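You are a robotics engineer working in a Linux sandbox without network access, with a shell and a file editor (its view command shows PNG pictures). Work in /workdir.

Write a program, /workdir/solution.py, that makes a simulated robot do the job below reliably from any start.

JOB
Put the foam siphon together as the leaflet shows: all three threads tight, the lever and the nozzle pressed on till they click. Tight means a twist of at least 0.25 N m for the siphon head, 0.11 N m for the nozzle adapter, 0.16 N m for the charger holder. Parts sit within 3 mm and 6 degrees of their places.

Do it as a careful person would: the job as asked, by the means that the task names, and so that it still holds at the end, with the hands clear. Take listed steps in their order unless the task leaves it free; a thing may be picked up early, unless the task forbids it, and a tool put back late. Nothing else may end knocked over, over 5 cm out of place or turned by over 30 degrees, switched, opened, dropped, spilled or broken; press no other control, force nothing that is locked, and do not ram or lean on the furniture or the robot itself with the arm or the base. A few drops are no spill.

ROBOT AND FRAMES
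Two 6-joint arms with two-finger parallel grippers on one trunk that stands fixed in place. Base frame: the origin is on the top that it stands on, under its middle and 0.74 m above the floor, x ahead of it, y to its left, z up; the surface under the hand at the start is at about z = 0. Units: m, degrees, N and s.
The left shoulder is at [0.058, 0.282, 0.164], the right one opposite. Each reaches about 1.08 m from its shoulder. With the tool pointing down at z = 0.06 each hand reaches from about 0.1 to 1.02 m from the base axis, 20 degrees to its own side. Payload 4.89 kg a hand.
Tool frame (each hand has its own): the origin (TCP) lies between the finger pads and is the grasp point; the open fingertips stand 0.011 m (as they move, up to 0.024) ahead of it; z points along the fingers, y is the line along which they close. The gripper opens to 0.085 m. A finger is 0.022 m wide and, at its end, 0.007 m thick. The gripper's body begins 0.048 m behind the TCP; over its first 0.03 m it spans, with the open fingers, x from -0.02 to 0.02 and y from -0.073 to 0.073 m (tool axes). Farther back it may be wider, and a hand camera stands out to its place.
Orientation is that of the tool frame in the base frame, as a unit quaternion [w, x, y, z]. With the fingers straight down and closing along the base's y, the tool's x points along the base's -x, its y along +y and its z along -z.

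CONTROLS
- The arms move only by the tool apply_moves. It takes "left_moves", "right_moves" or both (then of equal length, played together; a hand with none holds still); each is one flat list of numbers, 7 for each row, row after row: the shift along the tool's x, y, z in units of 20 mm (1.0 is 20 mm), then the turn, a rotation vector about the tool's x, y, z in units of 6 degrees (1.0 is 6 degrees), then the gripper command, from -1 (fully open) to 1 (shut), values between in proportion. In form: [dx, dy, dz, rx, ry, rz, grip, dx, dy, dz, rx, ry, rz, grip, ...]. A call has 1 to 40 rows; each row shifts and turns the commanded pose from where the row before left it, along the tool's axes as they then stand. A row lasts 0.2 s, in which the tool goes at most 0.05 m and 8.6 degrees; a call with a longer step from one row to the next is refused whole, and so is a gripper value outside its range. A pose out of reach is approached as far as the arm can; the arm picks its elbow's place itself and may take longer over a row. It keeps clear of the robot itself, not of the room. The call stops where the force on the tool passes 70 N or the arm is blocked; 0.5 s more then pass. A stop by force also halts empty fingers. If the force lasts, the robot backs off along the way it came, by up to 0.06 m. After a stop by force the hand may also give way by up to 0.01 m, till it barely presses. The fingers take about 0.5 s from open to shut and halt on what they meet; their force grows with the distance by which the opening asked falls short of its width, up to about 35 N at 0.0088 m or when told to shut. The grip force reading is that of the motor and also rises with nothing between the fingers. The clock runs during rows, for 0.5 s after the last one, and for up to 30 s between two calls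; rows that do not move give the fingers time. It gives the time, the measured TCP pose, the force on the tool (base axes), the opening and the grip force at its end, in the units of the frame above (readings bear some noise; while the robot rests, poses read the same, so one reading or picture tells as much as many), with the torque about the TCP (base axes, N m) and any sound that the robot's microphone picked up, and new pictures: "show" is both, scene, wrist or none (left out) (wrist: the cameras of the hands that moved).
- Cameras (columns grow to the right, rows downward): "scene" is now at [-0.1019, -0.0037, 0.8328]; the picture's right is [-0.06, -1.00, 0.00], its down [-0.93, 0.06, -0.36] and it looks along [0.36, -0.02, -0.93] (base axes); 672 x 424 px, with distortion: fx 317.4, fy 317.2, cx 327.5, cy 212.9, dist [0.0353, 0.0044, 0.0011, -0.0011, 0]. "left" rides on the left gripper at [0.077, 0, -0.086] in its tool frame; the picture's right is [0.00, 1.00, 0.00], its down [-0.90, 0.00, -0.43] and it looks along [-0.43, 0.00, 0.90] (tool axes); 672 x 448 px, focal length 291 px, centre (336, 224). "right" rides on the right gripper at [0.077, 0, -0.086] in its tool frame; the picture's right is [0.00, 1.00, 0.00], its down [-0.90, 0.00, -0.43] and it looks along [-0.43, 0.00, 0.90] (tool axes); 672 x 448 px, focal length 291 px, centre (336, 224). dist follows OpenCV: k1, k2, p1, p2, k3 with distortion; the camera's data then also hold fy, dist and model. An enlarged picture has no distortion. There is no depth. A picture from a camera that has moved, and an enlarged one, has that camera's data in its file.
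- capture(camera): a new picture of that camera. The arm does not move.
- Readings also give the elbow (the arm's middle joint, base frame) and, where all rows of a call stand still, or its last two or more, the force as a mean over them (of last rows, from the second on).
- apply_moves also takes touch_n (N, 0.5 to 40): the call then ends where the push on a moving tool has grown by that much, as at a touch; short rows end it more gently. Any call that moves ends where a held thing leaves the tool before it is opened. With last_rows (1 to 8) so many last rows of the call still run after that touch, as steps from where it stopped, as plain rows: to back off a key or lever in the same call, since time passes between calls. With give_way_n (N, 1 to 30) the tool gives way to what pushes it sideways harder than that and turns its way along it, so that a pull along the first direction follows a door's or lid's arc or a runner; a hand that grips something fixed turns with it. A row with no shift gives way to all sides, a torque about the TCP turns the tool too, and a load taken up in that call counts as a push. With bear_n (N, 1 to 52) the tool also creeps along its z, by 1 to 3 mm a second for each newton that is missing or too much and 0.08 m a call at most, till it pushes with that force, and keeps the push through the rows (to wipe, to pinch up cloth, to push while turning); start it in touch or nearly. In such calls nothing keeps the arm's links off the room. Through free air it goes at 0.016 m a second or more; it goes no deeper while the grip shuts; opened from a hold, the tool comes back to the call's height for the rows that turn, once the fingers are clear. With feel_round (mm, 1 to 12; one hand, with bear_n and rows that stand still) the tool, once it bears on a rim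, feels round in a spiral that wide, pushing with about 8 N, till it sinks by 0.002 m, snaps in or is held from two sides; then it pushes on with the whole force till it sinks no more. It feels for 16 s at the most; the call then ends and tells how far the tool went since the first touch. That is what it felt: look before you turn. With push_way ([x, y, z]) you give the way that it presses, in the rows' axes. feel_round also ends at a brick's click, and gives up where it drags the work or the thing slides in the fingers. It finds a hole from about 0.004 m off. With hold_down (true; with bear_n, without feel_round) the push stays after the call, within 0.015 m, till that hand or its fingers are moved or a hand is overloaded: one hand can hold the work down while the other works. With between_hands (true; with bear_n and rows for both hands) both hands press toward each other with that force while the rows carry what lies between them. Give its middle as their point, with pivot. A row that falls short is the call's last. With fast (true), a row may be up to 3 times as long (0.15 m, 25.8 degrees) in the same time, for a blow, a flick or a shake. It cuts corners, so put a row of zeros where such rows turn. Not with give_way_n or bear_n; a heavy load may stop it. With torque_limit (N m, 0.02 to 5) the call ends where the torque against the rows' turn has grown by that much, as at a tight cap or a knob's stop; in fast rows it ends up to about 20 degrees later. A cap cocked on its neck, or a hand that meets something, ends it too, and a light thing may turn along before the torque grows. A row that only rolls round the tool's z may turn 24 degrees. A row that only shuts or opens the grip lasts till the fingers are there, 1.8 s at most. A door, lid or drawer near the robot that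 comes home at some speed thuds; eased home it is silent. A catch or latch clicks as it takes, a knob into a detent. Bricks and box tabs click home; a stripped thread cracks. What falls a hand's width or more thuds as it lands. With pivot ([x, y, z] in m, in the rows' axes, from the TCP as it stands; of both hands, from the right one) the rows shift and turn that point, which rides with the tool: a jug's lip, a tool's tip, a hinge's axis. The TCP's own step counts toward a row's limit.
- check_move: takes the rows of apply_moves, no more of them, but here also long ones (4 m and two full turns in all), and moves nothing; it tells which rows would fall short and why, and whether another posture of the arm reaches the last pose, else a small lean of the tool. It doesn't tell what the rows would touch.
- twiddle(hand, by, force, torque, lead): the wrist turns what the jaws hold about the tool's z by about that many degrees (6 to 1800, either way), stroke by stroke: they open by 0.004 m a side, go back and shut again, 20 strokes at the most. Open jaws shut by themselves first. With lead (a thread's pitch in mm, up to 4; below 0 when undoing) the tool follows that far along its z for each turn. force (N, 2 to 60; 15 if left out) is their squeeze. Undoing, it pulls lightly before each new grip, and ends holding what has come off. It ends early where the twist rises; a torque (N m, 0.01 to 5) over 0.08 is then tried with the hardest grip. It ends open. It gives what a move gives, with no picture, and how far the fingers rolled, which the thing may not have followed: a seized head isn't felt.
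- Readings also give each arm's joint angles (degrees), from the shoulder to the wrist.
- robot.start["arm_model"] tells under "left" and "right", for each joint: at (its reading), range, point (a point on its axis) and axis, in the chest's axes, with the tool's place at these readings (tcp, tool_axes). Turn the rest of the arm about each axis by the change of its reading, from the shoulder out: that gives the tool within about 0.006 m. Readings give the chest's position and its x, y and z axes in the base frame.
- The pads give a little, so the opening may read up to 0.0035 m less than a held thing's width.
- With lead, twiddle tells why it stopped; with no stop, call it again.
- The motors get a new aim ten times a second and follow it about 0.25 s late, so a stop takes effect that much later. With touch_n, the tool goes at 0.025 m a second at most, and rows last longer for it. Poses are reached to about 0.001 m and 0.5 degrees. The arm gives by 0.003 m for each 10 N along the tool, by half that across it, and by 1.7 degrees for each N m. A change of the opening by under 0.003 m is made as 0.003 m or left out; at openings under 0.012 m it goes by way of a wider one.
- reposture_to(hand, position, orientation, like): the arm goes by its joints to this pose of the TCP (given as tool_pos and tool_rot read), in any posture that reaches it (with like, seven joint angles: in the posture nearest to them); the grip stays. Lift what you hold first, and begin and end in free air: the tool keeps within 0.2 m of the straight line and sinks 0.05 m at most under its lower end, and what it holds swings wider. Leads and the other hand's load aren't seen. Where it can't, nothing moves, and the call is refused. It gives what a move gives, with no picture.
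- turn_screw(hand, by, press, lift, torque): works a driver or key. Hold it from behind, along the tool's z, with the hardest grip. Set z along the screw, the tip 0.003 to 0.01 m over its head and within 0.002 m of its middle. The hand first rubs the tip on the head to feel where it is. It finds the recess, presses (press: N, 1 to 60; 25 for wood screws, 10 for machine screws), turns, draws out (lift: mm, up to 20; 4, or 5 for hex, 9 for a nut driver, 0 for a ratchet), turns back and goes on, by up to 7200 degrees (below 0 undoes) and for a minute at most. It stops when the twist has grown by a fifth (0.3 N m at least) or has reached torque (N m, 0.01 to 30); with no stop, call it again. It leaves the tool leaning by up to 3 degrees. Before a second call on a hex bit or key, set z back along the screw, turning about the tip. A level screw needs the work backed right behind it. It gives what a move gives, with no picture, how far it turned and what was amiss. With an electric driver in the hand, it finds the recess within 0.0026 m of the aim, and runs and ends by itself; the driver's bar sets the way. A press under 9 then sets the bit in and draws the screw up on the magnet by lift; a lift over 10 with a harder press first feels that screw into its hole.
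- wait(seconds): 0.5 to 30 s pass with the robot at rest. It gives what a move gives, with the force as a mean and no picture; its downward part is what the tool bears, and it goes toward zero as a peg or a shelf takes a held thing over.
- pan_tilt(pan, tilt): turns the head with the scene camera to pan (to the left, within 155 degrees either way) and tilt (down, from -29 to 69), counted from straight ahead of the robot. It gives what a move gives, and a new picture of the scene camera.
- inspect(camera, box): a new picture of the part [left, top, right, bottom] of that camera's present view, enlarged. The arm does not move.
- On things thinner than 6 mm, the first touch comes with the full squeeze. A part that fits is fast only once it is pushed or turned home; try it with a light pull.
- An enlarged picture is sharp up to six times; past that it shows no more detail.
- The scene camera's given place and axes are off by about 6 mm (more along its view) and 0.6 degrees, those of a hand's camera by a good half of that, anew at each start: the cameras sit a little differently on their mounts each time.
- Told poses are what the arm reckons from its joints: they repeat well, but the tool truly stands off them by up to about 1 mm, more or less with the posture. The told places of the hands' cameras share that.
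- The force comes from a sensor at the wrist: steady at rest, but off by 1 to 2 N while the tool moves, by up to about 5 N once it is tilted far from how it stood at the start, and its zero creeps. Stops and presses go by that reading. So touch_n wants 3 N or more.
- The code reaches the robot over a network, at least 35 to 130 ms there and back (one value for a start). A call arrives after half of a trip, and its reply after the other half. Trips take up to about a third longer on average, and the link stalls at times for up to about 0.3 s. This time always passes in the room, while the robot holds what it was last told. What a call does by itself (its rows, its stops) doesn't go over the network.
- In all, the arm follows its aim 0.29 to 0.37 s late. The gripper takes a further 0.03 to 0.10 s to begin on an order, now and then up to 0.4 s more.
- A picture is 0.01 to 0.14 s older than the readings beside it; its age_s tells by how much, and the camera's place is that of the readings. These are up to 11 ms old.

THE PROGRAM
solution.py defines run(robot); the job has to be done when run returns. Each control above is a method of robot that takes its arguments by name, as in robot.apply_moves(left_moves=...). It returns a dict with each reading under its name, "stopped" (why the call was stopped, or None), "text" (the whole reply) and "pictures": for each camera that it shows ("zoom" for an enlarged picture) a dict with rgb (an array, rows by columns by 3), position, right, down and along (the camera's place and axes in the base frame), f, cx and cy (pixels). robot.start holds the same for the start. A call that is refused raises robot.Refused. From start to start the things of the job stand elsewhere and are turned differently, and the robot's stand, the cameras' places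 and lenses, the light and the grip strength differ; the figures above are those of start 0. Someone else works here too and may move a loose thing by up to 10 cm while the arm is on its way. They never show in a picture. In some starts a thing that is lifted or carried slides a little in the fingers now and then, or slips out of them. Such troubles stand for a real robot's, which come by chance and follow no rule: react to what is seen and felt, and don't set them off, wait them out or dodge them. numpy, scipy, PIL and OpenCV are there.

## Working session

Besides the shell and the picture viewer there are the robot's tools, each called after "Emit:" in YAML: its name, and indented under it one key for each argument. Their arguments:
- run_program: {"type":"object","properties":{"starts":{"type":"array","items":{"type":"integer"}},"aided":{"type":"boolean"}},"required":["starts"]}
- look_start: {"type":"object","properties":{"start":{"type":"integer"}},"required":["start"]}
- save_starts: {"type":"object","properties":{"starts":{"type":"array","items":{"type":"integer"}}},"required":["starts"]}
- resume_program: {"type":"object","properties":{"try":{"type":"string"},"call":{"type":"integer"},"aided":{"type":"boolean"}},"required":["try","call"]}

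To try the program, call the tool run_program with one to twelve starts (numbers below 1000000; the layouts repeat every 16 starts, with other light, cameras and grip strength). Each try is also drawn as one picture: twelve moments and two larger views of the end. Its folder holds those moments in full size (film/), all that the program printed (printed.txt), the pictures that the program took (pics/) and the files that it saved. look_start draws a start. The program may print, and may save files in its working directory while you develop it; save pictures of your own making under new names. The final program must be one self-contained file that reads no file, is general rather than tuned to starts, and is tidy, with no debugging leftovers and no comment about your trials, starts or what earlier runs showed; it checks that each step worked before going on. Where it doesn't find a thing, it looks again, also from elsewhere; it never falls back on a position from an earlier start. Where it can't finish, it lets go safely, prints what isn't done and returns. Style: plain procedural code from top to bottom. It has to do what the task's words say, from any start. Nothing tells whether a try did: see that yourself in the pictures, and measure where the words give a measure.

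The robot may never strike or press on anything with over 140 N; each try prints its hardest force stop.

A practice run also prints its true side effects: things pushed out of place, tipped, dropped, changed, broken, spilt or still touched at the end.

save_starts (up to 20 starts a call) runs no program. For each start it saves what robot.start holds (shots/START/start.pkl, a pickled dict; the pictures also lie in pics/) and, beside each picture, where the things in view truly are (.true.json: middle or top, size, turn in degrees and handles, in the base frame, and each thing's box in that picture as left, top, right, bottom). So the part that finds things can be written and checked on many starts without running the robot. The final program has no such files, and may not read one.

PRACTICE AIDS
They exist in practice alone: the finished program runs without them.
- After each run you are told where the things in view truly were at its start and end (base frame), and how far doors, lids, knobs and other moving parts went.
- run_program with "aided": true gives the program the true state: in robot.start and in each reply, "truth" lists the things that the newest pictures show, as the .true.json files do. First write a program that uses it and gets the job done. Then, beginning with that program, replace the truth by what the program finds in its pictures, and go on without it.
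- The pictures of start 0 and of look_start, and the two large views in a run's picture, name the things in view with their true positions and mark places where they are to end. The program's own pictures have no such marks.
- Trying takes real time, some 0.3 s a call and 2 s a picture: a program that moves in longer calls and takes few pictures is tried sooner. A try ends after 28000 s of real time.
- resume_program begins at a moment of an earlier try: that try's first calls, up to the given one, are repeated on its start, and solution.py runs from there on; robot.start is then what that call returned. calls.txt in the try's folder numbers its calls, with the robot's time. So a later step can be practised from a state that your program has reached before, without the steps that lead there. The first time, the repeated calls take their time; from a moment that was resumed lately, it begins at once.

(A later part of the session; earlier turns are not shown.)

```bash
cd /workdir; wc -l dev/p*.py; cat dev/p0*.py dev/p1*.py
```

```text
   95 dev/p0_head.py
  124 dev/p1_shapes.py
  106 dev/p2_arm.py
  249 dev/p3_move.py
  213 dev/p4_camera.py
  190 dev/p5_look.py
  127 dev/p6_find.py
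  331 dev/p7_grasp.py
  442 dev/p8_build.py
 1877 total
"""Put the foam siphon together with two arms and their hand cameras."""
import itertools
from types import SimpleNamespace

import cv2
import numpy as np
from scipy.spatial.distance import cdist
from scipy.spatial.transform import Rotation

HANDS = ("left", "right")
SIDE = {"left": 1, "right": -1}
OTHER = {"left": "right", "right": "left"}
UP = np.array([0.0, 0.0, 1.0])
FULL_OPENING = 0.085

# All that is known at present about the robot and the things on the table.
W = SimpleNamespace()


class Trouble(Exception):
    """A step did not work out."""


def attempt(step, *arguments):
    """Try a step and tell whether it worked."""
    try:
        step(*arguments)
    except Trouble as trouble:
        print(f"{step.__name__}: {trouble}")
        return False
    return True


# ---------------------------------------------------------------- poses (4 x 4 matrices)

def turn(axis, degrees):
    c, s = np.cos(np.radians(degrees)), np.sin(np.radians(degrees))
    i, j = {"x": (1, 2), "y": (2, 0), "z": (0, 1)}[axis]
    pose = np.eye(4)
    pose[i, i], pose[i, j], pose[j, i], pose[j, j] = c, -s, s, c
    return pose


def shift(x, y, z):
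    pose = np.eye(4)
    pose[:3, 3] = x, y, z
    return pose


def twist(vector):
    """The pose for a shift (m) followed by a rotation vector (rad)."""
    pose = shift(*vector[:3])
    pose[:3, :3] = cv2.Rodrigues(np.array(vector[3:], float))[0]
    return pose


def untwist(pose):
    return np.r_[pose[:3, 3], Rotation.from_matrix(pose[:3, :3]).as_rotvec()]


def inverse(pose):
    result = np.eye(4)
    result[:3, :3] = pose[:3, :3].T
    result[:3, 3] = -pose[:3, :3].T @ pose[:3, 3]
    return result


def apply(pose, points):
    return np.asarray(points) @ pose[:3, :3].T + pose[:3, 3]


def unit(vectors):
    return vectors / (np.linalg.norm(vectors, axis=-1, keepdims=True) + 1e-12)


def angle(a, b):
    return float(np.degrees(np.arccos(np.clip(unit(a) @ unit(b), -1, 1))))


def heading(vector):
    return float(np.degrees(np.arctan2(vector[1], vector[0])))


def raised(pose, height):
    return shift(0, 0, height) @ pose


def between(a, b, share):
    """The pose that share of the straight way from a to b."""
    return a @ twist(share * untwist(inverse(a) @ b))


DOWN = turn("y", 180)


# ---------------------------------------------------------------- shapes (dimensions in mm)

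CELL = 0.0002


def lathe(profile, at=(0, 0, 0)):
    """A turned solid from the (radius, height) corners of its section, counterclockwise."""
    profile = np.array(profile, float) / 1000
    radius, low, high = profile[:, 0].max(), profile[:, 1].min(), profile[:, 1].max()
    cells = np.zeros((int((high - low) / CELL) + 5, int(radius / CELL) + 3), np.uint8)
    cv2.fillPoly(cells, [np.round((profile - (0, low)) / CELL + (0, 2)).astype(np.int32)], 1)
    return SimpleNamespace(profile=profile, pose=shift(*np.divide(at, 1000)),
                           normals=unit((np.roll(profile, -1, 0) - profile)[:, ::-1] * (1, -1)),
                           box=np.array([(-radius, -radius, low), (radius, radius, high)]),
                           cells=cv2.erode(cells, np.ones((3, 3), np.uint8)) > 0)


def block(low, high, pose=np.eye(4)):
    return SimpleNamespace(profile=None, pose=pose, box=np.array([low, high], float) / 1000)


def rod_balls(a, b, radius):
    """A rod as balls (x, y, z, radius)."""
    count = int(np.linalg.norm(np.subtract(b, a)) / (0.6 * radius)) + 2
    return np.c_[np.linspace(a, b, count), np.full(count, radius)]


def box_balls(low, high, radius):
    """A box as balls that about fill it."""
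    low, high = np.array(low, float), np.array(high, float)
    radius = min(radius, (high - low).min() / 2)
    ticks = [np.linspace(a + 0.7 * radius, b - 0.7 * radius, max(1, round((b - a) / (1.6 * radius))))
             if b - a > 2.4 * radius else [(a + b) / 2] for a, b in zip(low, high)]
    return np.array([(*point, 1.15 * radius) for point in itertools.product(*ticks)])


def moved(pose, balls):
    return np.c_[apply(pose, balls[:, :3]), balls[:, 3]]


def solid_balls(solid):
    """Balls that about fill a solid."""
    if solid.profile is None:
        low, high = solid.box
        thick = max(0.02 * (high - low).max() - (high - low).min() / 2, 0)
        return moved(solid.pose, box_balls(low - thick, high + thick, max(0.008, 0.07 * (high - low).max())))
    balls, (_, _, low), (radius, _, high) = [], *solid.box
    size = min(radius / 2.5, (high - low) / 2)
    heights = low + CELL * np.arange(len(solid.cells))
    for z in np.linspace(low + 0.9 * size, high - 0.9 * size, round((high - low) / size / 1.3)):
        ring = (np.flatnonzero(solid.cells[np.abs(heights - z) < 0.6 * size].any(0)).max() + 2) * CELL - 0.9 * size
        phi = np.linspace(0, 2 * np.pi, max(1, int(5 * ring / size)), endpoint=False)
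        balls += [(ring * np.cos(a), ring * np.sin(a), z, size) for a in phi]
        balls += [(0, 0, z, size)] if ring < 3 * size else []
    return moved(solid.pose, np.array(balls))


def solid_corners(solid):
    if solid.profile is None:
        return list(itertools.product(*solid.box.T))
    return [(r * np.cos(a), r * np.sin(a), z) for r, z in solid.profile for a in np.radians(range(0, 360, 15))]


def shape(*solids, covers=()):
    """A thing made of solids. Its covers are other solids, which only hide parts of it."""
    balls = np.vstack([solid_balls(solid) for solid in solids])
    corners = np.vstack([apply(solid.pose, solid_corners(solid)) for solid in solids])
    low, high = corners.min(0), corners.max(0)
    return SimpleNamespace(solids=solids, covers=covers, balls=balls, corners=corners, middle=(low + high) / 2,
                           size=(high - low).max())


def cup(radius, bore, low, high, x, y):
    return lathe([(0, low), (radius, low), (radius, high), (bore, high), (bore, low + 1), (0, low + 1)], (x, y, 0))


SHAPES = {
    "bottle": shape(lathe([(0, 0), (26, 0), (29, 3), (29, 115.5), (22.5, 130), (22.5, 146), (19.9, 146), (18.9, 145),
                           (18.9, 130), (25, 115.5), (25, 4), (0, 4)])),
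    "sieve": shape(lathe([(0, 0), (16, 0), (16, 24), (22, 24), (22, 26.5), (15, 26.5), (15, 36), (11.7, 36),
                          (11.7, 2), (0, 2)])),
    "gasket": shape(lathe([(16.1, 0), (22.1, 0), (22.1, 5), (16.1, 5)])),
    "head": shape(lathe([(23, 0), (29, 0), (29, 32.3), (27.3, 34), (0, 34), (0, 28), (23, 28)]),
                  cup(11.8, 10.3, 34, 56, 15, 0), cup(7, 4.8, 34, 48, -15.3, 0), block((-6, -23.5, 34), (0, -17.5, 42))),
    "valve": shape(lathe([(0, 0), (2.2, 0), (3.5, 1.3), (3.5, 14), (6.1, 14), (6.1, 22.6), (4.7, 24), (0, 24)])),
    "adapter": shape(lathe([(8.2, 0), (9.7, 0), (10.4, 2.5), (10.4, 24), (7.7, 26), (4, 26), (4, 35), (3, 36), (0, 36),
                            (0, 22), (7.3, 22), (7.3, 1)])),
    "lever": shape(block((-8, -6.5, 0), (8, 6.5, 16)),
                   block((-8, -43, -2.1), (8, 0, 2.1), shift(0, -0.0065, 0.013) @ turn("x", 36))),
    "charger": shape(lathe([(0, 0), (4.3, 0), (4.3, 5), (8.9, 13.7), (8.9, 56), (6.7, 61.6), (3.8, 65), (0, 65)])),
    "holder": shape(lathe([(12.3, 0), (15, 0), (15, 56.8), (9.4, 60), (0, 60), (0, 56), (12.3, 56)])),
    "nozzle": shape(lathe([(5.6, 0), (8, 0), (8, 29.4), (6.5, 42), (4.4, 42), (4.6, 1)])),
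    "black rack": shape(block((-85, -80, 0), (85, 80, 8)), cup(21, 18, 8, 34, 46, 42), cup(9, 4, 8, 21, -43, -48),
                        lathe([(0, 8), (17, 8), (17, 20), (13, 20), (13, 24), (0, 24)], (45, -40, 0))),
    "white rack": shape(block((-85, -80, 0), (85, 80, 8)), cup(13, 9.5, 8, 36, 52, 44), block((-57, -57, 8), (-43, -43, 24))),
    "blue rack": shape(block((-45, -90, 0), (45, 90, 16))),
    "soda gun": shape(block((-35, -80, 16), (35, 80, 55)), block((55, -120, 0), (300, 120, 80)),
                      block((-5, 150, 0), (400, 330, 270))),
    "leaflet": shape(block((-210, 0, 0), (210, 3, 278), shift(0, -0.096, 0.003) @ turn("x", -20))),
}

PARTS = ("bottle", "sieve", "gasket", "head", "valve", "adapter", "lever", "charger", "holder", "nozzle")
ON_FOOT, ON_SIDE, ON_TOP = np.eye(4), turn("x", 90), turn("x", 180)
for name, tint, height, rests in (
        ("bottle", "red", 0.05, [ON_FOOT, ON_SIDE]),
        ("sieve", "shiny", 0.028, [ON_FOOT, turn("x", 76), ON_TOP]),
        ("gasket", "blue", 0.02, [ON_FOOT, turn("x", 28), ON_SIDE]),
        ("head", "shiny", 0.035, [ON_FOOT, ON_SIDE, turn("y", 160)]),
        ("valve", "white", 0.019, [ON_FOOT, ON_SIDE, ON_TOP]),
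        ("adapter", "shiny", 0.014, [ON_SIDE, ON_FOOT]),
        ("lever", "dark", 0.01, [turn("y", 90), turn("y", -90), turn("x", 144), turn("x", -19)]),
        ("charger", "gold", 0.03, [ON_FOOT, ON_SIDE]),
        ("holder", "dark", 0.018, [ON_SIDE, ON_FOOT, ON_TOP]),
        ("nozzle", "green", 0.01, [ON_SIDE, ON_FOOT, ON_TOP]),
        ("black rack", "black", 0.008, [ON_FOOT]),
        ("white rack", "white", 0.008, [ON_FOOT]),
        ("blue rack", "navy", 0.016, [ON_FOOT])):
    SHAPES[name].tint, SHAPES[name].height, SHAPES[name].rests = tint, height, rests

# The open finger pads in the tool frame, by which a hand's camera is set true.
PADS = shape(*[block((x, min(side * a, side * b), -26.5), (11, max(side * a, side * b), z))
               for side in (1, -1) for x, a, b, z in ((-11, 42.55, 43.8, 11), (7.5, 43.8, 48.9, 7.8))])
```

```bash
cd /workdir; cat dev/p2*.py dev/p3*.py
```

```text
# ---------------------------------------------------------------- the arms

LOWEST = np.array([-165.0, -90, 8, -62, 8, -171])
HIGHEST = np.array([165.0, 105, 151, 268, 165, 171])
UPPER_ARM, FOREARM, WRIST_ASIDE, WRIST_AHEAD, WRIST_TO_TCP = 0.425, 0.392, 0.134, 0.1, 0.242


def shoulder(hand):
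    return np.array([0.06, SIDE[hand] * 0.42, 0.164])


def link_frames(hand, q):
    s = SIDE[hand]
    base = shift(*shoulder(hand)) @ turn("z", -s * q[0])
    upper = base @ turn("y", q[1])
    fore = upper @ shift(0, 0, UPPER_ARM) @ turn("y", q[2])
    wrist = fore @ shift(0, -s * WRIST_ASIDE, FOREARM) @ turn("y", -q[3])
    flange = wrist @ shift(WRIST_AHEAD, 0, 0) @ turn("x", s * (q[4] - 90))
    return base, upper, fore, wrist, flange @ shift(0, 0, -WRIST_TO_TCP) @ turn("z", s * q[5]) @ DOWN


def joints_for(hand, tool):
    """The joint angles for a pose of the tool with the elbow up, or None if it is out of reach."""
    s = SIDE[hand]
    wrist = tool[:3, 3] - WRIST_TO_TCP * tool[:3, 2] - shoulder(hand)
    reach = np.hypot(wrist[0], wrist[1])
    if reach < WRIST_ASIDE + 0.02:
        return None
    pan = (heading(wrist) + np.degrees(np.arcsin(s * WRIST_ASIDE / reach)) + 180) % 360 - 180
    local = turn("z", -pan) @ tool
    roll = np.degrees(np.arcsin(np.clip(local[1, 2], -1, 1)))
    pitch = np.degrees(np.arctan2(-local[0, 2], -local[2, 2]))
    x, _, z = apply(turn("z", -pan), wrist) - WRIST_AHEAD * turn("y", pitch)[:3, 0]
    cosine = (x * x + z * z - UPPER_ARM ** 2 - FOREARM ** 2) / (2 * UPPER_ARM * FOREARM)
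    if abs(cosine) > 1:
        return None
    elbow = np.arccos(cosine)
    lift = np.degrees(np.arctan2(x, z) - np.arctan2(FOREARM * np.sin(elbow), UPPER_ARM + FOREARM * cosine))
    spin = heading((turn("x", -roll) @ turn("y", -pitch) @ local @ DOWN)[:3, 0])
    elbow = np.degrees(elbow)
    q = np.array([-s * pan, lift, elbow, lift + elbow - pitch, 90 + s * roll, s * spin])
    return q if np.all(q > LOWEST) and np.all(q < HIGHEST) else None


def arm_rods(hand, q):
    """The links as rounded rods (both ends, radius), from the foot to the gripper's body; and the tool."""
    s = SIDE[hand]
    base, upper, fore, wrist, tool = link_frames(hand, q)
    rods = [(base, (0, 0, -0.16), (0, 0, -0.1), 0.075),
            (base, (0, 0, -0.1), (0, 0, 0.02), 0.062),
            (upper, (0, -s * 0.04, 0), (0, -s * 0.16, 0), 0.064),
            (upper, (0, -s * 0.138, 0.04), (0, -s * 0.138, UPPER_ARM), 0.052),
            (fore, (0, -s * 0.155, 0), (0, -s * 0.025, 0), 0.062),
            (fore, (0, -s * 0.007, 0), (0, -s * 0.007, FOREARM), 0.042),
            (wrist, (0, s * 0.147, 0), (0, s * 0.01, 0), 0.043),
            (wrist, (-0.015, 0, 0), (0.1, 0, 0), 0.043),
            (tool, (0, 0, -0.262), (0, 0, -0.105), 0.042)]
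    ends = np.array([apply(frame, [a, b]) for frame, a, b, _ in rods])
    return ends, np.array([rod[3] for rod in rods]), tool


def fingertip(opening):
    """How far the fingertips stand ahead of the TCP."""
    return np.sqrt(0.0572 ** 2 - (opening / 2 - 0.005) ** 2) - 0.0325


def hand_boxes(opening):
    """Fingers, linkage, palm and camera as boxes (low corner, high corner) in the tool frame."""
    tip, y = fingertip(opening), opening / 2
    finger = [[(-0.011, y, tip - 0.038), (0.011, y + 0.007, tip)],
              [(-0.011, y + 0.007, tip - 0.040), (0.011, y + 0.014, tip - 0.005)],
              [(-0.019, y, tip - 0.056), (0.019, y + 0.032, tip - 0.038)],
              [(-0.014, 0, -0.092), (0.014, 0.062 + 0.14 * opening, tip - 0.056)]]
    mirrored = [[(a[0], -b[1], a[2]), (b[0], -a[1], b[2])] for a, b in finger]
    return np.array(finger + mirrored + [[(-0.020, -0.043, -0.1), (0.020, 0.043, -0.048)],
                                         [(-0.038, -0.028, -0.1), (0.038, 0.028, -0.078)],
                                         [(-0.059, -0.019, -0.125), (-0.036, 0.019, -0.078)],
                                         [(0.036, -0.014, -0.122), (0.099, 0.014, -0.078)]])


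def arm_balls(hand, q, opening):
    ends, radii, tool = arm_rods(hand, q)
    links = [rod_balls(a, b, radius) for (a, b), radius in zip(ends, radii)]
    return np.vstack(links + [moved(tool, box_balls(*box, 0.014)) for box in hand_boxes(opening)])


def gap_to_rods(ends, radii, balls):
    along = ends[:, 1] - ends[:, 0]
    offset = balls[None, :, :3] - ends[:, None, 0]
    share = np.clip(np.einsum("rbi,ri->rb", offset, along) / (along ** 2).sum(1)[:, None], 0, 1)
    offset = offset - share[..., None] * along[:, None]
    return np.sqrt(np.einsum("rbi,rbi->rb", offset, offset)) - radii[:, None] - balls[:, 3]


def gap_to_boxes(boxes, tool, balls):
    local = apply(inverse(tool), balls[:, :3])[None]
    outside = np.maximum(np.maximum(boxes[:, None, 0] - local, local - boxes[:, None, 1]), 0)
    return np.sqrt(np.einsum("rbi,rbi->rb", outside, outside)) - balls[:, 3]


MAST = np.vstack([rod_balls((0, 0, 0), (0, 0, 0.075), 0.052),
                  box_balls((-0.13, -0.026, 0.09), (0.055, 0.026, 0.13), 0.013),
                  rod_balls((0, 0, 0.12), (-0.15, 0, 0.78), 0.023),
                  [(-0.14, 0, 0.82, 0.09)]])


# ---------------------------------------------------------------- moving

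PARKED = np.array([-115.0, -2, 90, 88, 90, 0])
JOINT_WEIGHTS = np.array([1, 1, 1, 0.8, 0.8, 0.4])
ROBOT_MARGIN = 0.008
ARM_MARGIN = 0.024
LINK_MARGINS = np.array([0, 0, -0.004, 0.016, 0.02, 0.032, 0.024, 0.02, 0.006])
PLATE = 0.008  # the height of the racks' plates
FLOORS = np.array([-0.006, -0.006, PLATE, PLATE] * 2 + [PLATE] * 4)  # how low each of a hand's boxes may go


def take_in(reply):
    """Note the readings of a reply."""
    W.reply = reply
    W.heard += str(reply.get("heard", ""))
    for hand in HANDS:
        w, x, y, z = reply[hand + "_tool_rot"]
        W.tool[hand] = shift(*reply[hand + "_tool_pos"])
        W.tool[hand][:3, :3] = Rotation.from_quat([x, y, z, w]).as_matrix()
        W.q[hand] = np.delete(reply[hand + "_joint angles"], 2)
        W.opening[hand] = reply[hand + "_opening"]
        if W.held[hand]:
            W.pose[W.held[hand]] = W.tool[hand] @ W.grip[hand]
    return reply


def send(hand, steps, **options):
    """Move a tool by these steps (shift and rotation vector), one row each, with its fingers as they are asked to be."""
    grip = float(np.clip(1 - 2 * W.asked[hand] / FULL_OPENING, -1, 1))
    rows = [[*(step[:3] / 0.02), *(np.degrees(step[3:]) / 6), grip] for step in steps]
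    reply = take_in(W.robot.apply_moves(**{hand + "_moves": np.ravel(rows).tolist()}, **options))
    if W.held[hand] and "left the tool" in (reply["stopped"] or ""):
        check_load(hand)
    return reply


def play(hand, poses, rest=2, **options):
    """Take the tool through these poses, and then let it rest for some rows."""
    steps = [untwist(inverse(a) @ b) for a, b in zip([W.tool[hand]] + poses, poses)]
    return send(hand, steps + [np.zeros(6)] * rest, **options)


def line(start, goal, step=0.04, degrees=8.0):
    """Poses on the straight way to a goal."""
    way = untwist(inverse(start) @ goal)
    count = int(max(np.linalg.norm(way[:3]) / step, np.degrees(np.linalg.norm(way[3:])) / degrees)) + 1
    return [start @ twist(way * (i + 1) / count) for i in range(count)]


def follow(hand, poses, **options):
    """Play any number of poses. Tells whether the arm was stopped on the way."""
    while len(poses) > 38:
        if play(hand, poses[:38], 1, **options)["stopped"]:
            return True
        poses = line(W.tool[hand], poses[38]) + poses[39:]
    return bool(play(hand, poses, **options)["stopped"])


def straight(hand, goal, step=0.03, **options):
    return follow(hand, line(W.tool[hand], goal, step), **options)


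def set_fingers(hand, opening):
    W.asked[hand] = opening
    return play(hand, [])


def miss(a, b):
    """How far two poses are apart, in m and in degrees."""
    way = untwist(inverse(a) @ b)
    return np.linalg.norm(way[:3]), np.degrees(np.linalg.norm(way[3:]))


def obstacles(hand, leave_out=(), other_q=None):
    """All that this hand must not meet, as balls."""
    other = OTHER[hand]
    things = balls_of(set(W.pose) - {*leave_out, W.held[hand], None if other_q is None else W.held[other]})
    arm = arm_balls(other, W.q[other] if other_q is None else other_q, W.opening[other])
    arm[:, 3] += np.where(arm[:, 3] > 0.03, ARM_MARGIN, ROBOT_MARGIN)
    return np.vstack([MAST + (0, 0, 0, ROBOT_MARGIN), arm, things[np.abs(things[:, 2] - PLATE / 2) > 1e-4]])


def clearance(hand, q, opening, balls, load=None):
    """The least gap between the arm, with the load in its hand, and the balls or the table. Below zero if it meets itself."""
    ends, radii, tool = arm_rods(hand, q)
    boxes, padded = hand_boxes(opening), radii + LINK_MARGINS
    near = balls[np.linalg.norm(balls[:, :3] - tool[:3, 3], axis=1) < 0.22]
    inner = np.vstack([rod_balls(*ends[i], radii[i] + ROBOT_MARGIN) for i in (0, 1, 2, 3)])
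    own = np.vstack([inner, rod_balls(*ends[5], radii[5] + ROBOT_MARGIN)])
    if min(gap_to_boxes(boxes, tool, own).min(), gap_to_rods(ends[7:], radii[7:], inner).min()) < 0:
        return -1.0
    lowest = tool[2, 3] + np.minimum(boxes[:, 0] * tool[2, :3], boxes[:, 1] * tool[2, :3]).sum(1)
    gaps = [gap_to_rods(ends[2:], padded[2:], balls).min(), gap_to_boxes(boxes, tool, near).min(initial=1),
            (ends[5:, :, 2].min(1) - padded[5:]).min() - PLATE, (lowest - FLOORS).min()]
    if load is not None:
        load, near = moved(tool, load), np.vstack([near, own])
        gaps += [(cdist(load[:, :3], near[:, :3]) - load[:, 3:] - near[:, 3]).min(), (load[:, 2] - load[:, 3]).min()]
    return min(gaps)


def room(hand, tool, opening, balls, load=None):
    """The clearance at a pose of the tool; far below zero if it is out of reach."""
    q = joints_for(hand, tool)
    return -1.0 if q is None else clearance(hand, q, opening, balls, load)


def load_of(hand):
    return moved(W.grip[hand], SHAPES[W.held[hand]].balls) if W.held[hand] else None


def joint_line(a, b):
    count = int(np.abs((b - a) * (1, 1, 1, 1, 1, 0.7)).max() / 4) + 1
    return [a + (b - a) * (i + 1) / count for i in range(count)]


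def tool_line(hand, a, b):
    """Joint angles along a straight way of the tool, or None if the arm cannot follow it."""
    way = [joints_for(hand, pose) for pose in [a] + line(a, b, 0.02, 6)]
    if any(q is None for q in way) or np.abs(np.diff(way, axis=0)).max() > 25:
        return None
    return way[1:]


def travel_height():
    """A height for the TCP at which a hand and its load pass over the siphon, wherever that stands."""
    return max(0.27, balls_of(W.built)[:, 2].max(initial=0) + 0.085)


def plain_routes(hand, q_goal):
    """Ways to a posture: straight if it is near, else up, across and down."""
    start, goal = W.tool[hand], link_frames(hand, q_goal)[-1]
    distance, degrees = miss(start, goal)
    if distance < (0.22 if W.held[hand] else 0.12) and degrees < 100:
        yield tool_line(hand, start, goal)
    for height in travel_height() + np.array([0, 0.06, 0.12, 0.18]):
        above_start, above_goal = (raised(pose, max(0, height - pose[2, 3])) for pose in (start, goal))
        rise, sink = tool_line(hand, start, above_start), tool_line(hand, goal, above_goal)
        if rise and sink:
            yield rise + joint_line(rise[-1], sink[-1]) + sink[-2::-1] + [q_goal]


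def winding_route(hand, q_goal, is_clear):
    """A way round all that is in between, found by growing a tree of clear ways from either end till they meet."""
    def branch(tree, way, postures):
        for q in itertools.takewhile(is_clear, postures):
            way = way + [q]
            tree.append(way)
        return way

    def grow(tree, target, steps=None):
        way = tree[np.argmin(np.abs(np.array([way[-1] for way in tree]) - target) @ JOINT_WEIGHTS)]
        return branch(tree, way, joint_line(way[-1], target)[:steps])

    trees = [[[W.q[hand]]], [[q_goal]]]
    for tree, (back, up) in itertools.product(trees, ((0, 0.25), (0.1, 0.1), (0.1, 0))):
        pose = link_frames(hand, tree[0][0])[-1]
        branch(tree, tree[0], tool_line(hand, pose, raised(pose @ shift(0, 0, -back), up)) or [])
    for count in range(400):
        near, far = trees[count % 2], trees[1 - count % 2]
        target = near[W.dice.integers(len(near))][-1] + W.dice.normal(0, 25, 6) / JOINT_WEIGHTS
        out = grow(near, np.clip(target, LOWEST, HIGHEST), 8)
        back = grow(far, out[-1])
        if np.allclose(out[-1], back[-1]):
            route = back + out[::-1] if count % 2 else out + back[::-1]
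            for _ in range(30):
                i, j = sorted(W.dice.choice(len(route), 2, replace=False))
                cut = joint_line(route[i], route[j])
                if len(cut) < j - i and all(map(is_clear, cut)):
                    route = route[:i + 1] + cut + route[j + 1:]
            return route
    return None


def plan_route(hand, q_goal):
    """A route that keeps well clear of everything; near its ends it may be as close as they are."""
    balls, load = obstacles(hand), load_of(hand)
    ends = np.array([W.tool[hand][:3, 3], link_frames(hand, q_goal)[-1][:3, 3]])
    at_ends = np.array([clearance(hand, q, W.opening[hand], balls, load) for q in (W.q[hand], q_goal)])

    def is_clear(q):
        tool = link_frames(hand, q)[-1]
        away = np.linalg.norm(ends - tool[:3, 3], axis=1)
        needed = min(0.015, (np.minimum(at_ends, 0.006) - 0.002 + 0.05 * away).min())
        followed = joints_for(hand, tool)
        return (followed is not None and np.abs(followed - q).max() < 1
                and clearance(hand, q, W.opening[hand], balls, load) > needed)

    for route in plain_routes(hand, q_goal):
        if route and all(is_clear(route[i]) for i in W.dice.permutation(len(route))):
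            return route
    return winding_route(hand, q_goal, is_clear)


def rows_along(hand, route):
    """As few poses as the limits of a row allow, along a route."""
    fine, last = [], W.q[hand]
    for q in route:
        fine += [link_frames(hand, last + (q - last) * share)[-1] for share in (0.25, 0.5, 0.75, 1)]
        last = q
    poses, anchor = [], W.tool[hand]
    for pose, following in zip(fine, fine[1:]):
        distance, degrees = miss(anchor, following)
        if distance > 0.045 or degrees > 8.2:
            poses += line(anchor, pose, 0.048, 8.4)
            anchor = pose
    return poses + line(anchor, fine[-1], 0.048, 8.4)


def reached(hand, goal):
    """Bring the tool to a pose through free air. Tells whether there was a way."""
    if room(hand, goal, W.opening[hand], obstacles(hand), load_of(hand)) < -0.002:
        return False
    for _ in range(3):
        distance, degrees = miss(W.tool[hand], goal)
        if distance < 0.002 and degrees < 1:
            return True
        route = plan_route(hand, joints_for(hand, goal))
        if route is None:
            return False
        follow(hand, rows_along(hand, route))
        note("stopped", hand, extra(), quiet=not W.reply["stopped"])  #D
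    distance, degrees = miss(W.tool[hand], goal)
    return distance < 0.003 and degrees < 1.5


def travel(hand, goal):
    if not reached(hand, goal):
        raise Trouble(f"no free way for the {hand} arm")


def park(hand):
    """Swing an arm out of the way, after the other one if that is in its way."""
    if not reached(hand, link_frames(hand, PARKED)[-1]):
        for arm in (OTHER[hand], hand):
            travel(arm, link_frames(arm, PARKED)[-1])


def begin(robot):
    W.robot, W.dice = robot, np.random.default_rng(0)
    W.tool, W.q, W.opening, W.grip, W.pose, W.table_colour = {}, {}, {}, {}, {}, {}
    W.built, W.heard, W.holder, W.tries = [], "", None, 0
    W.held = dict.fromkeys(HANDS)
    W.asked = dict.fromkeys(HANDS, FULL_OPENING)
    take_in(robot.start)
    W.lens = robot.start["pictures"]
    W.told_mount = {hand: inverse(W.tool[hand]) @ told_camera(W.lens[hand]) for hand in HANDS}
    W.mount = dict(W.told_mount)
```

```bash
cd /workdir; cat dev/p7*.py
```

```text
# ---------------------------------------------------------------- picking up and handing over

def pinch(frames, width, past, most_lean=180):
    """Places for the fingers: they close on a width (mm) along a frame's y and reach this far past its origin."""
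    return SimpleNamespace(frames=frames, width=width / 1000, past=past / 1000, most_lean=most_lean)


def flat_pinch(frame, width, past):
    return pinch([frame, frame @ turn("z", 180)], width, past)


def round_pinch(height, width, past, aside=0.0, most_lean=180):
    frames = [turn("z", spin) @ shift(0, aside / 1000, height / 1000) for spin in range(0, 360, 10)]
    return pinch(frames, width, past, most_lean)


def end_pinch(length, past):
    return flat_pinch(shift(0, 0, length / 2000) @ ON_SIDE, length, past)


# The soft gasket stays round when it is taken by its wall. On its peg, only a light grip round it fits.
BY_WALL = round_pinch(2.5, 10.3, 2.5, aside=16.9, most_lean=0)
LIGHTLY = round_pinch(2.5, 44.2, 12.5)
# A part is put in by its first pinch, from above. From any other, it is handed over to the one before.
PINCHES = {
    "bottle": [],
    "sieve": [round_pinch(33, 30, 5), round_pinch(6, 32, 8)],
    "gasket": [BY_WALL],
    "head": [round_pinch(28, 58, 12), round_pinch(0, 58, 5)],
    "valve": [round_pinch(20, 12.2, 4.5), round_pinch(1, 7, 4)],
    "adapter": [round_pinch(20, 20.8, 6), round_pinch(3, 20.8, 7)],
    "lever": [flat_pinch(shift(0, -0.005, 0.01) @ turn("z", 90), 16, 6),
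              flat_pinch(SHAPES["lever"].solids[1].pose @ shift(0, -0.034, 0) @ turn("y", 90) @ turn("z", 90), 4.2, 6.5),
              flat_pinch(shift(0, 0, 0.008) @ turn("z", 90), 16, 5)],
    "charger": [round_pinch(50, 17.8, 10), round_pinch(24, 17.8, 7)],
    "holder": [round_pinch(50, 30, 10), round_pinch(20, 30, 10)],
    "nozzle": [round_pinch(26, 16, 8), round_pinch(4, 16, 6)]}
# A part that can't be taken so where it is, is first moved to a free place, by any of those pinches or by these.
MOVING_PINCHES = {
    "bottle": [round_pinch(138, 45, 7.5), round_pinch(85, 58, 10)],
    "gasket": [LIGHTLY],
    "valve": [end_pinch(24, 4)],
    "adapter": [end_pinch(36, 7)],
    "lever": [end_pinch(16, 6)],
    "charger": [end_pinch(65, 6)],
    "holder": [end_pinch(60, 10)],
    "nozzle": [end_pinch(42, 6)]}
MOVE_ONLY = -1
FINGER_ROOM = 0.011
BACK = shift(0, 0, -0.06)


def grasps(place, level):
    """The poses of the tool, in a part's frame, for a pinch."""
    leans = range(-180, 180, 15) if level else (0, 15, -15, 30, -30)
    rolls = (0, 10, -10) if level == MOVE_ONLY and len(place.frames) == 2 else (0,)
    return [frame @ turn("y", lean) @ turn("x", roll) @ DOWN @ shift(0, 0, place.past - fingertip(place.width))
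            for lean in leans if abs(lean) <= place.most_lean for frame in place.frames for roll in rolls]


def hand_edges(opening):
    """Points along the edges of a hand's boxes, as balls."""
    shares = np.array([np.roll((share, a, b), k) for share in np.linspace(0, 1, 8)
                       for a, b, k in itertools.product((0, 1), (0, 1), range(3))])
    boxes = hand_boxes(opening)
    points = (boxes[:, :1] + shares * (boxes[:, 1:] - boxes[:, :1])).reshape(-1, 3)
    return np.c_[points, np.zeros(len(points))]


def next_grasps(name, level, grasp):
    """How the other hand can take over a part that is held by a grasp at this level, the roomiest ways first."""
    giving, taking = PINCHES[name][level], PINCHES[name][level - 1]
    held = np.vstack([moved(grasp, hand_edges(giving.width + FINGER_ROOM)), SHAPES[name].balls - (0, 0, 0, 0.001)])
    boxes, found = hand_boxes(taking.width + FINGER_ROOM), []
    for other in grasps(taking, level - 1):
        if 55 < angle(grasp[:3, 2], other[:3, 2]) < 140:
            gap = min(gap_to_boxes(boxes, other @ shift(0, 0, -back), held).min() for back in (0, 0.015))
            lean = min(angle(other[:3, 2], side * taking.frames[0][:3, 2]) for side in (1, -1))
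            found += [(min(gap, 0.005) - 0.0001 * lean, other)] if gap > 0.002 else []
    return [other for _, other in sorted(found, key=lambda item: -item[0])]


def lack_of_height(tool, width, margin=0.0):
    """How far the open fingers, widened by a margin, would dip into the table or a rack's plate."""
    across = np.array([width / 2 - margin, (width + FINGER_ROOM) / 2 + 0.006 + margin])
    tips = np.array(list(itertools.product((-0.011, 0, 0.011), [*across, *-across], fingertip(width) - np.array([0, 0.01]))))
    return max(support_height(wide) - tip[2] for tip, wide in zip(apply(tool, tips), apply(tool, tips * (1 + margin / 0.011, 1, 1))))


def above_support(tool, width, gap=0.0015):
    """The pose raised, if need be, till the fingertips clear what is under them."""
    return raised(tool, max(lack_of_height(tool, width) + gap, 0))


def ways_to_pick(name, takers):
    """Hand, level, pinch and grasp for each way to pick a part up as it lies and get it to one of the takers, the best first."""
    pose = W.pose[name]
    own = moved(pose, SHAPES[name].balls) - (0, 0, 0, 0.003)
    balls = {hand: np.vstack([obstacles(hand, [name], PARKED), own]) for hand in HANDS}
    for level, places in [(level, [place]) for level, place in enumerate(PINCHES[name])] \
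            + [(MOVE_ONLY, PINCHES[name] + MOVING_PINCHES.get(name, []))]:
        hands = HANDS if level == MOVE_ONLY else [OTHER[hand] if level % 2 else hand for hand in takers]
        ways = []
        for place, grasp in ((place, grasp) for place in places for grasp in grasps(place, level)):
            tool = pose @ grasp
            lean = angle(tool[:3, 2], -UP)
            if lean > (62 if level == MOVE_ONLY else 48) or abs(tool[2, 1]) > (0.4 if level == 0 else 0.2):
                continue
            tool = above_support(tool, place.width)
            lift = tool[2, 3] - (pose @ grasp)[2, 3]
            for hand in hands if place.past + lift * tool[2, 2] > min(0.002, place.past - 0.0016) and lift < 0.012 else ():
                gap = min(room(hand, tool @ way, place.width + FINGER_ROOM, balls[hand]) for way in (np.eye(4), BACK))
                if gap > 0.001:
                    q = joints_for(hand, tool)
                    cost = lean + 3000 * lift + 4000 * max(lack_of_height(tool, place.width, 0.004), 0) - 8000 * min(gap, 0.004)
                    cost += 0.03 * abs(q[5]) + 0.1 * abs(q[2] - 95) + 0.02 * abs(q[0] - W.q[hand][0])
                    ways.append((cost + 12 * W.tries * W.dice.random(), hand, place, inverse(pose) @ tool))
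        for _, hand, place, grasp in sorted(ways, key=lambda way: way[0]):
            if level < 1 or next_grasps(name, level, grasp):
                yield hand, level, place, grasp


def joined(poses, covers=()):
    """One shape made of several parts at these poses, of which some may only be covers."""
    solids = {name: [SimpleNamespace(**{**vars(solid), "pose": pose @ solid.pose}) for solid in SHAPES[name].solids]
              for name, pose in poses.items()}
    return shape(*[solid for name in poses if name not in covers for solid in solids[name]],
                 covers=[solid for name in covers for solid in solids[name]])


def check_load(hand):
    """See that the load is still in the fingers, and follow it if it has slid down or swung between them."""
    name = W.held[hand]
    pads = shift(0, 0, fingertip(W.opening[hand]) - 0.005) @ turn("y", -37)  # with z along the camera's line of sight
    load = joined({name: inverse(pads) @ W.grip[hand]})
    view = zoom(hand, moved(W.tool[hand] @ pads, load.balls), 0.012)
    frame = view.tool @ pads
    pose, agreement = fit(load, frame, [view], (0.0002, 0.0003, 0.0001, 0.3, 0.3, 0.3), FINE[1:], NOTHING, 0.0008)
    slides = np.arange(-0.006, 0.016, 0.001)[:, None] * (frame[2, 1] * frame[:3, 1] - UP)
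    guesses = sorted((search(load, frame @ turn("y", swing), [view], slides, 0.001, NOTHING) for swing in range(-40, 41, 8)),
                     key=lambda guess: -guess[1])
    loose = 4 if name == "gasket" else 0.5
    fits = [fit(load, guess, [view], (0.002, 0.0004, 0.0002, loose, 4, loose), FINE, NOTHING, 0.0008)
            for guess in [frame] + [guess for guess, _ in guesses[:3]]]
    slid = max(fits, key=lambda result: result[1])
    note("load", name, round(agreement, 2), round(slid[1], 2), mm(pads @ inverse(frame) @ slid[0] @ inverse(pads)), views=[view])  #D
    if slid[1] > agreement + 0.12:
        pose, agreement = slid
    if agreement < 0.3 or W.opening[hand] < 0.002:
        W.held[hand], W.pose[name] = None, set_down(name, W.pose[name])
        raise Trouble(f"the {name} has left the fingers")
    W.grip[hand] = inverse(view.tool) @ pose @ inverse(pads) @ W.grip[hand]
    W.pose[name] = W.tool[hand] @ W.grip[hand]


def squeeze_lightly(hand, width):
    """Close the fingers just so far that they hold a soft ring, which would twist out of a firm grip."""
    asked = width - 0.001
    for _ in range(6):
        force = set_fingers(hand, asked)[hand + "_gripper_force"]
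        note("light", asked, force, W.opening[hand])  #D
        if 0.6 < force < 2.2 or W.opening[hand] < width - 0.004:
            return
        asked += np.clip((force - 1.3) / 5000, -0.0002, 0.001)
        set_fingers(hand, width + 0.004)


def close_on(hand, name, place, grasp):
    """Shut the fingers on a part, which centres it between them."""
    if place is LIGHTLY:
        squeeze_lightly(hand, place.width)
    else:
        set_fingers(hand, 0)
    if not -0.004 < W.opening[hand] - place.width < 0.003:
        raise Trouble(f"the fingers closed to {W.opening[hand]:.3f} m on the {name}")
    grip = inverse(W.tool[hand]) @ W.pose[name]
    W.held[hand], W.grip[hand] = name, shift(0, -(grip @ grasp)[1, 3], 0) @ grip


def let_go(hand, width=FINGER_ROOM):
    """Open the fingers a little and draw the hand back."""
    W.held[hand] = None
    set_fingers(hand, min(W.opening[hand] + width, FULL_OPENING))
    straight(hand, W.tool[hand] @ BACK)


def reach_in(hand, goal, distance=0.03):
    """Go along the fingers to a pose, the last of the way ready to stop at a touch."""
    straight(hand, goal @ shift(0, 0, -distance))
    straight(hand, goal, touch_n=5)
    if miss(W.tool[hand], goal)[0] > 0.002:
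        note("met", mm(inverse(goal) @ W.tool[hand]), W.q[hand], W.reply[hand + "_contact_force"], extra())  #D
        straight(hand, W.tool[hand] @ BACK)
        raise Trouble(f"the {hand} hand met something on its way in")


def pick(hand, name, place, grasp):
    set_fingers(hand, place.width + FINGER_ROOM)
    travel(hand, W.pose[name] @ grasp @ BACK)
    frame = shift(*middle_of(name))
    pose, agreement = fit(joined({name: inverse(frame) @ W.pose[name]}), frame, [zoom(hand, balls_of([name]), 0.01)],
                          (0.0015, 0.0015, 0.0001, 0.1, 0.1, 2), FINE, balls_of(set(W.pose) - {name}))
    note("hover", name, round(agreement, 2), mm(inverse(frame) @ pose), views=[D.last])  #D
    if agreement < 0.33:
        raise Trouble(f"the {name} is no longer where it was")
    W.pose[name] = pose @ inverse(frame) @ W.pose[name]
    reach_in(hand, W.pose[name] @ grasp)
    if place is BY_WALL:
        straight(hand, W.tool[hand] @ shift(0, 0, 0.0025), 0.0005, touch_n=3)
    close_on(hand, name, place, grasp)
    straight(hand, W.tool[hand] @ BACK, 0.04)
    check_load(hand)


def ways_to_meet(giver, grasp, opening):
    """Poses for the giver's tool at which the other hand can take its load by this grasp, the lowest first."""
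    taker, name = OTHER[giver], W.held[giver]
    giving = inverse(W.grip[giver])
    frame = shift(*SHAPES[name].middle)
    frame[:3, 1], frame[:3, 2] = unit(giving[:3, 2] - grasp[:3, 2]), -unit(giving[:3, 2] + grasp[:3, 2])
    frame[:3, 0] = np.cross(frame[:3, 1], frame[:3, 2])
    for height in np.linspace(0.1, 0.4, 500):
        x, y, yaw, lean, tip = W.dice.uniform(-1, 1, 5) * (0.11, 0.22, 50, 35, 15) + (0.33, 0, 90 + 90 * SIDE[giver], 0, 0)
        pose = shift(x, y, height) @ turn("z", yaw) @ turn("y", lean) @ turn("x", tip) @ inverse(frame)
        tools = {giver: pose @ giving, taker: pose @ grasp}
        q = {hand: [joints_for(hand, tools[hand] @ way) for way in (np.eye(4), BACK)] for hand in HANDS}
        if all(a is not None and b is not None and np.abs(a - b).max() < 20 for a, b in q.values()):
            if all(clearance(hand, q[hand][1], opening, obstacles(hand, [name], q[OTHER[hand]][0])) > 0.003
                   and clearance(hand, q[hand][0], opening, obstacles(hand, [name], PARKED)) > 0.02 for hand in HANDS):
                yield tools[giver]


def meet(giver, level):
    """Bring the giver's load in front of the other hand. Gives the grasp by which that can take it."""
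    taker, name = OTHER[giver], W.held[giver]
    for grasp in next_grasps(name, level, inverse(W.grip[giver]))[:24:2]:
        for tool in itertools.islice(ways_to_meet(giver, grasp, W.asked[taker]), 2):
            if reached(giver, tool) and reached(taker, W.pose[name] @ grasp @ BACK):
                return grasp
    raise Trouble(f"no way to hand the {name} over")


def hand_over(giver, level):
    """Pass a load to the other hand, once both cameras have seen how it sits."""
    taker, name = OTHER[giver], W.held[giver]
    place = PINCHES[name][level - 1]
    set_fingers(taker, place.width + FINGER_ROOM)
    for _ in range(3):
        grasp = meet(giver, level)
        expected = W.pose[name]
        check_load(giver)
        views = [zoom(hand, balls_of([name]), 0.01) for hand in (taker, giver)]
        pose, agreement = fit(SHAPES[name], W.pose[name], views, (0.003, 0.003, 0.003, 4, 4, 4), (0.003, 0.002, 0.0012), NOTHING)
        note("meet", name, round(agreement, 2), mm(inverse(expected) @ pose), views=views)  #D
        if agreement < 0.55:
            break
        pose, _ = fit(SHAPES[name], pose, views[:1], (0.0004, 0.0004, 0.0004, 0.1, 0.1, 0.1), FINE[1:], NOTHING)
        W.pose[name], W.grip[giver] = pose, inverse(W.tool[giver]) @ pose
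        if np.linalg.norm(middle_of(name) - middle_of(name, expected)) < 0.0025:
            reach_in(taker, pose @ grasp, 0.035)
            close_on(taker, name, place, grasp)
            let_go(giver)
            return check_load(taker)
    raise Trouble(f"the {name} doesn't sit still in the fingers")


def free_spots(name, near, enough=0.06):
    """Spots on the table for a part, the best first: with enough room round them, more beside tall things, and near a point."""
    things = np.vstack([MAST, balls_of(set(W.pose) - {name})] + [(*shoulder(arm), 0.18) for arm in HANDS])
    spots = grid(0.02, 0.14, 0.32) + (0.3, 0, 0)
    free = (cdist(spots[:, :2], things[:, :2]) - things[:, 3] - 0.08 * (things[:, 2] > 0.07)).min(1)
    return spots[np.argsort(0.1 * np.linalg.norm(spots[:, :2] - near[:2], axis=1) - np.minimum(free, enough))[:20]]


def lay_down(hand, spots=None):
    """Put the load on the table, at the first of these spots that the hand can get to."""
    name, grasp = W.held[hand], inverse(W.grip[hand])
    rest = ON_FOOT if name == "bottle" else min(SHAPES[name].rests, key=lambda rest: (rest @ grasp)[2, 2])
    for spot in free_spots(name, middle_of(name)) if spots is None else spots:
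        poses = [set_down(name, shift(*spot) @ turn("z", yaw) @ rest @ shift(*-SHAPES[name].middle)) for yaw in range(0, 360, 30)]
        for tool in by_effort(hand, [above_support(pose @ grasp, W.opening[hand], 0.0005) for pose in poses]):
            if room(hand, tool, W.opening[hand] + FINGER_ROOM, obstacles(hand)) > 0.003 and reached(hand, tool @ BACK):
                straight(hand, tool @ shift(0, 0, -0.02))
                straight(hand, raised(tool, -0.001), 0.002, touch_n=4)
                note("laid", name, spot)  #D
                let_go(hand)
                W.pose[name] = set_down(name, W.pose[name])
                return
    raise Trouble(f"no room to lay the {name} down")


def locate(name, takers):
    """Find out just how a part lies, hunting for it if it isn't where it was."""
    if name in W.pose:
        nearest = next(ways_to_pick(name, takers), ("left" if W.pose[name][1, 3] > 0 else "right",))[0]
        for hand in (nearest, OTHER[nearest]):
            park(OTHER[hand])
            set_fingers(hand, FULL_OPENING)
            if seen_closely(hand, name):
                return
    for hand, W.pose[name] in hunt(name):
        if seen_closely(hand, name):
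            return
    W.pose.pop(name, None)
    raise Trouble(f"the {name} is nowhere to be seen")


def pick_up(name, takers):
    """Find a part and pick it up in the best way there is. Gives the hand and the level of its pinch."""
    locate(name, takers)
    for hand, level, place, grasp in ways_to_pick(name, takers):
        note("way", hand, level, round(angle((W.pose[name] @ grasp)[:3, 2], -UP)), round(place.width * 1000))  #D
        park(OTHER[hand])
        pick(hand, name, place, grasp)
        return hand, level
    raise Trouble(f"no way to take hold of the {name}")


def fetch(name, takers):
    """Get a part by its first pinch into the hand of one of the takers."""
    hand, level = pick_up(name, takers)
    if level == MOVE_ONLY:
        lay_down(hand)
        hand, level = pick_up(name, takers)
    if level == MOVE_ONLY:
        raise Trouble(f"the {name} can't be got into a fit grip")
    for level in range(level, 0, -1):
        hand_over(hand, level)
        hand = OTHER[hand]
```

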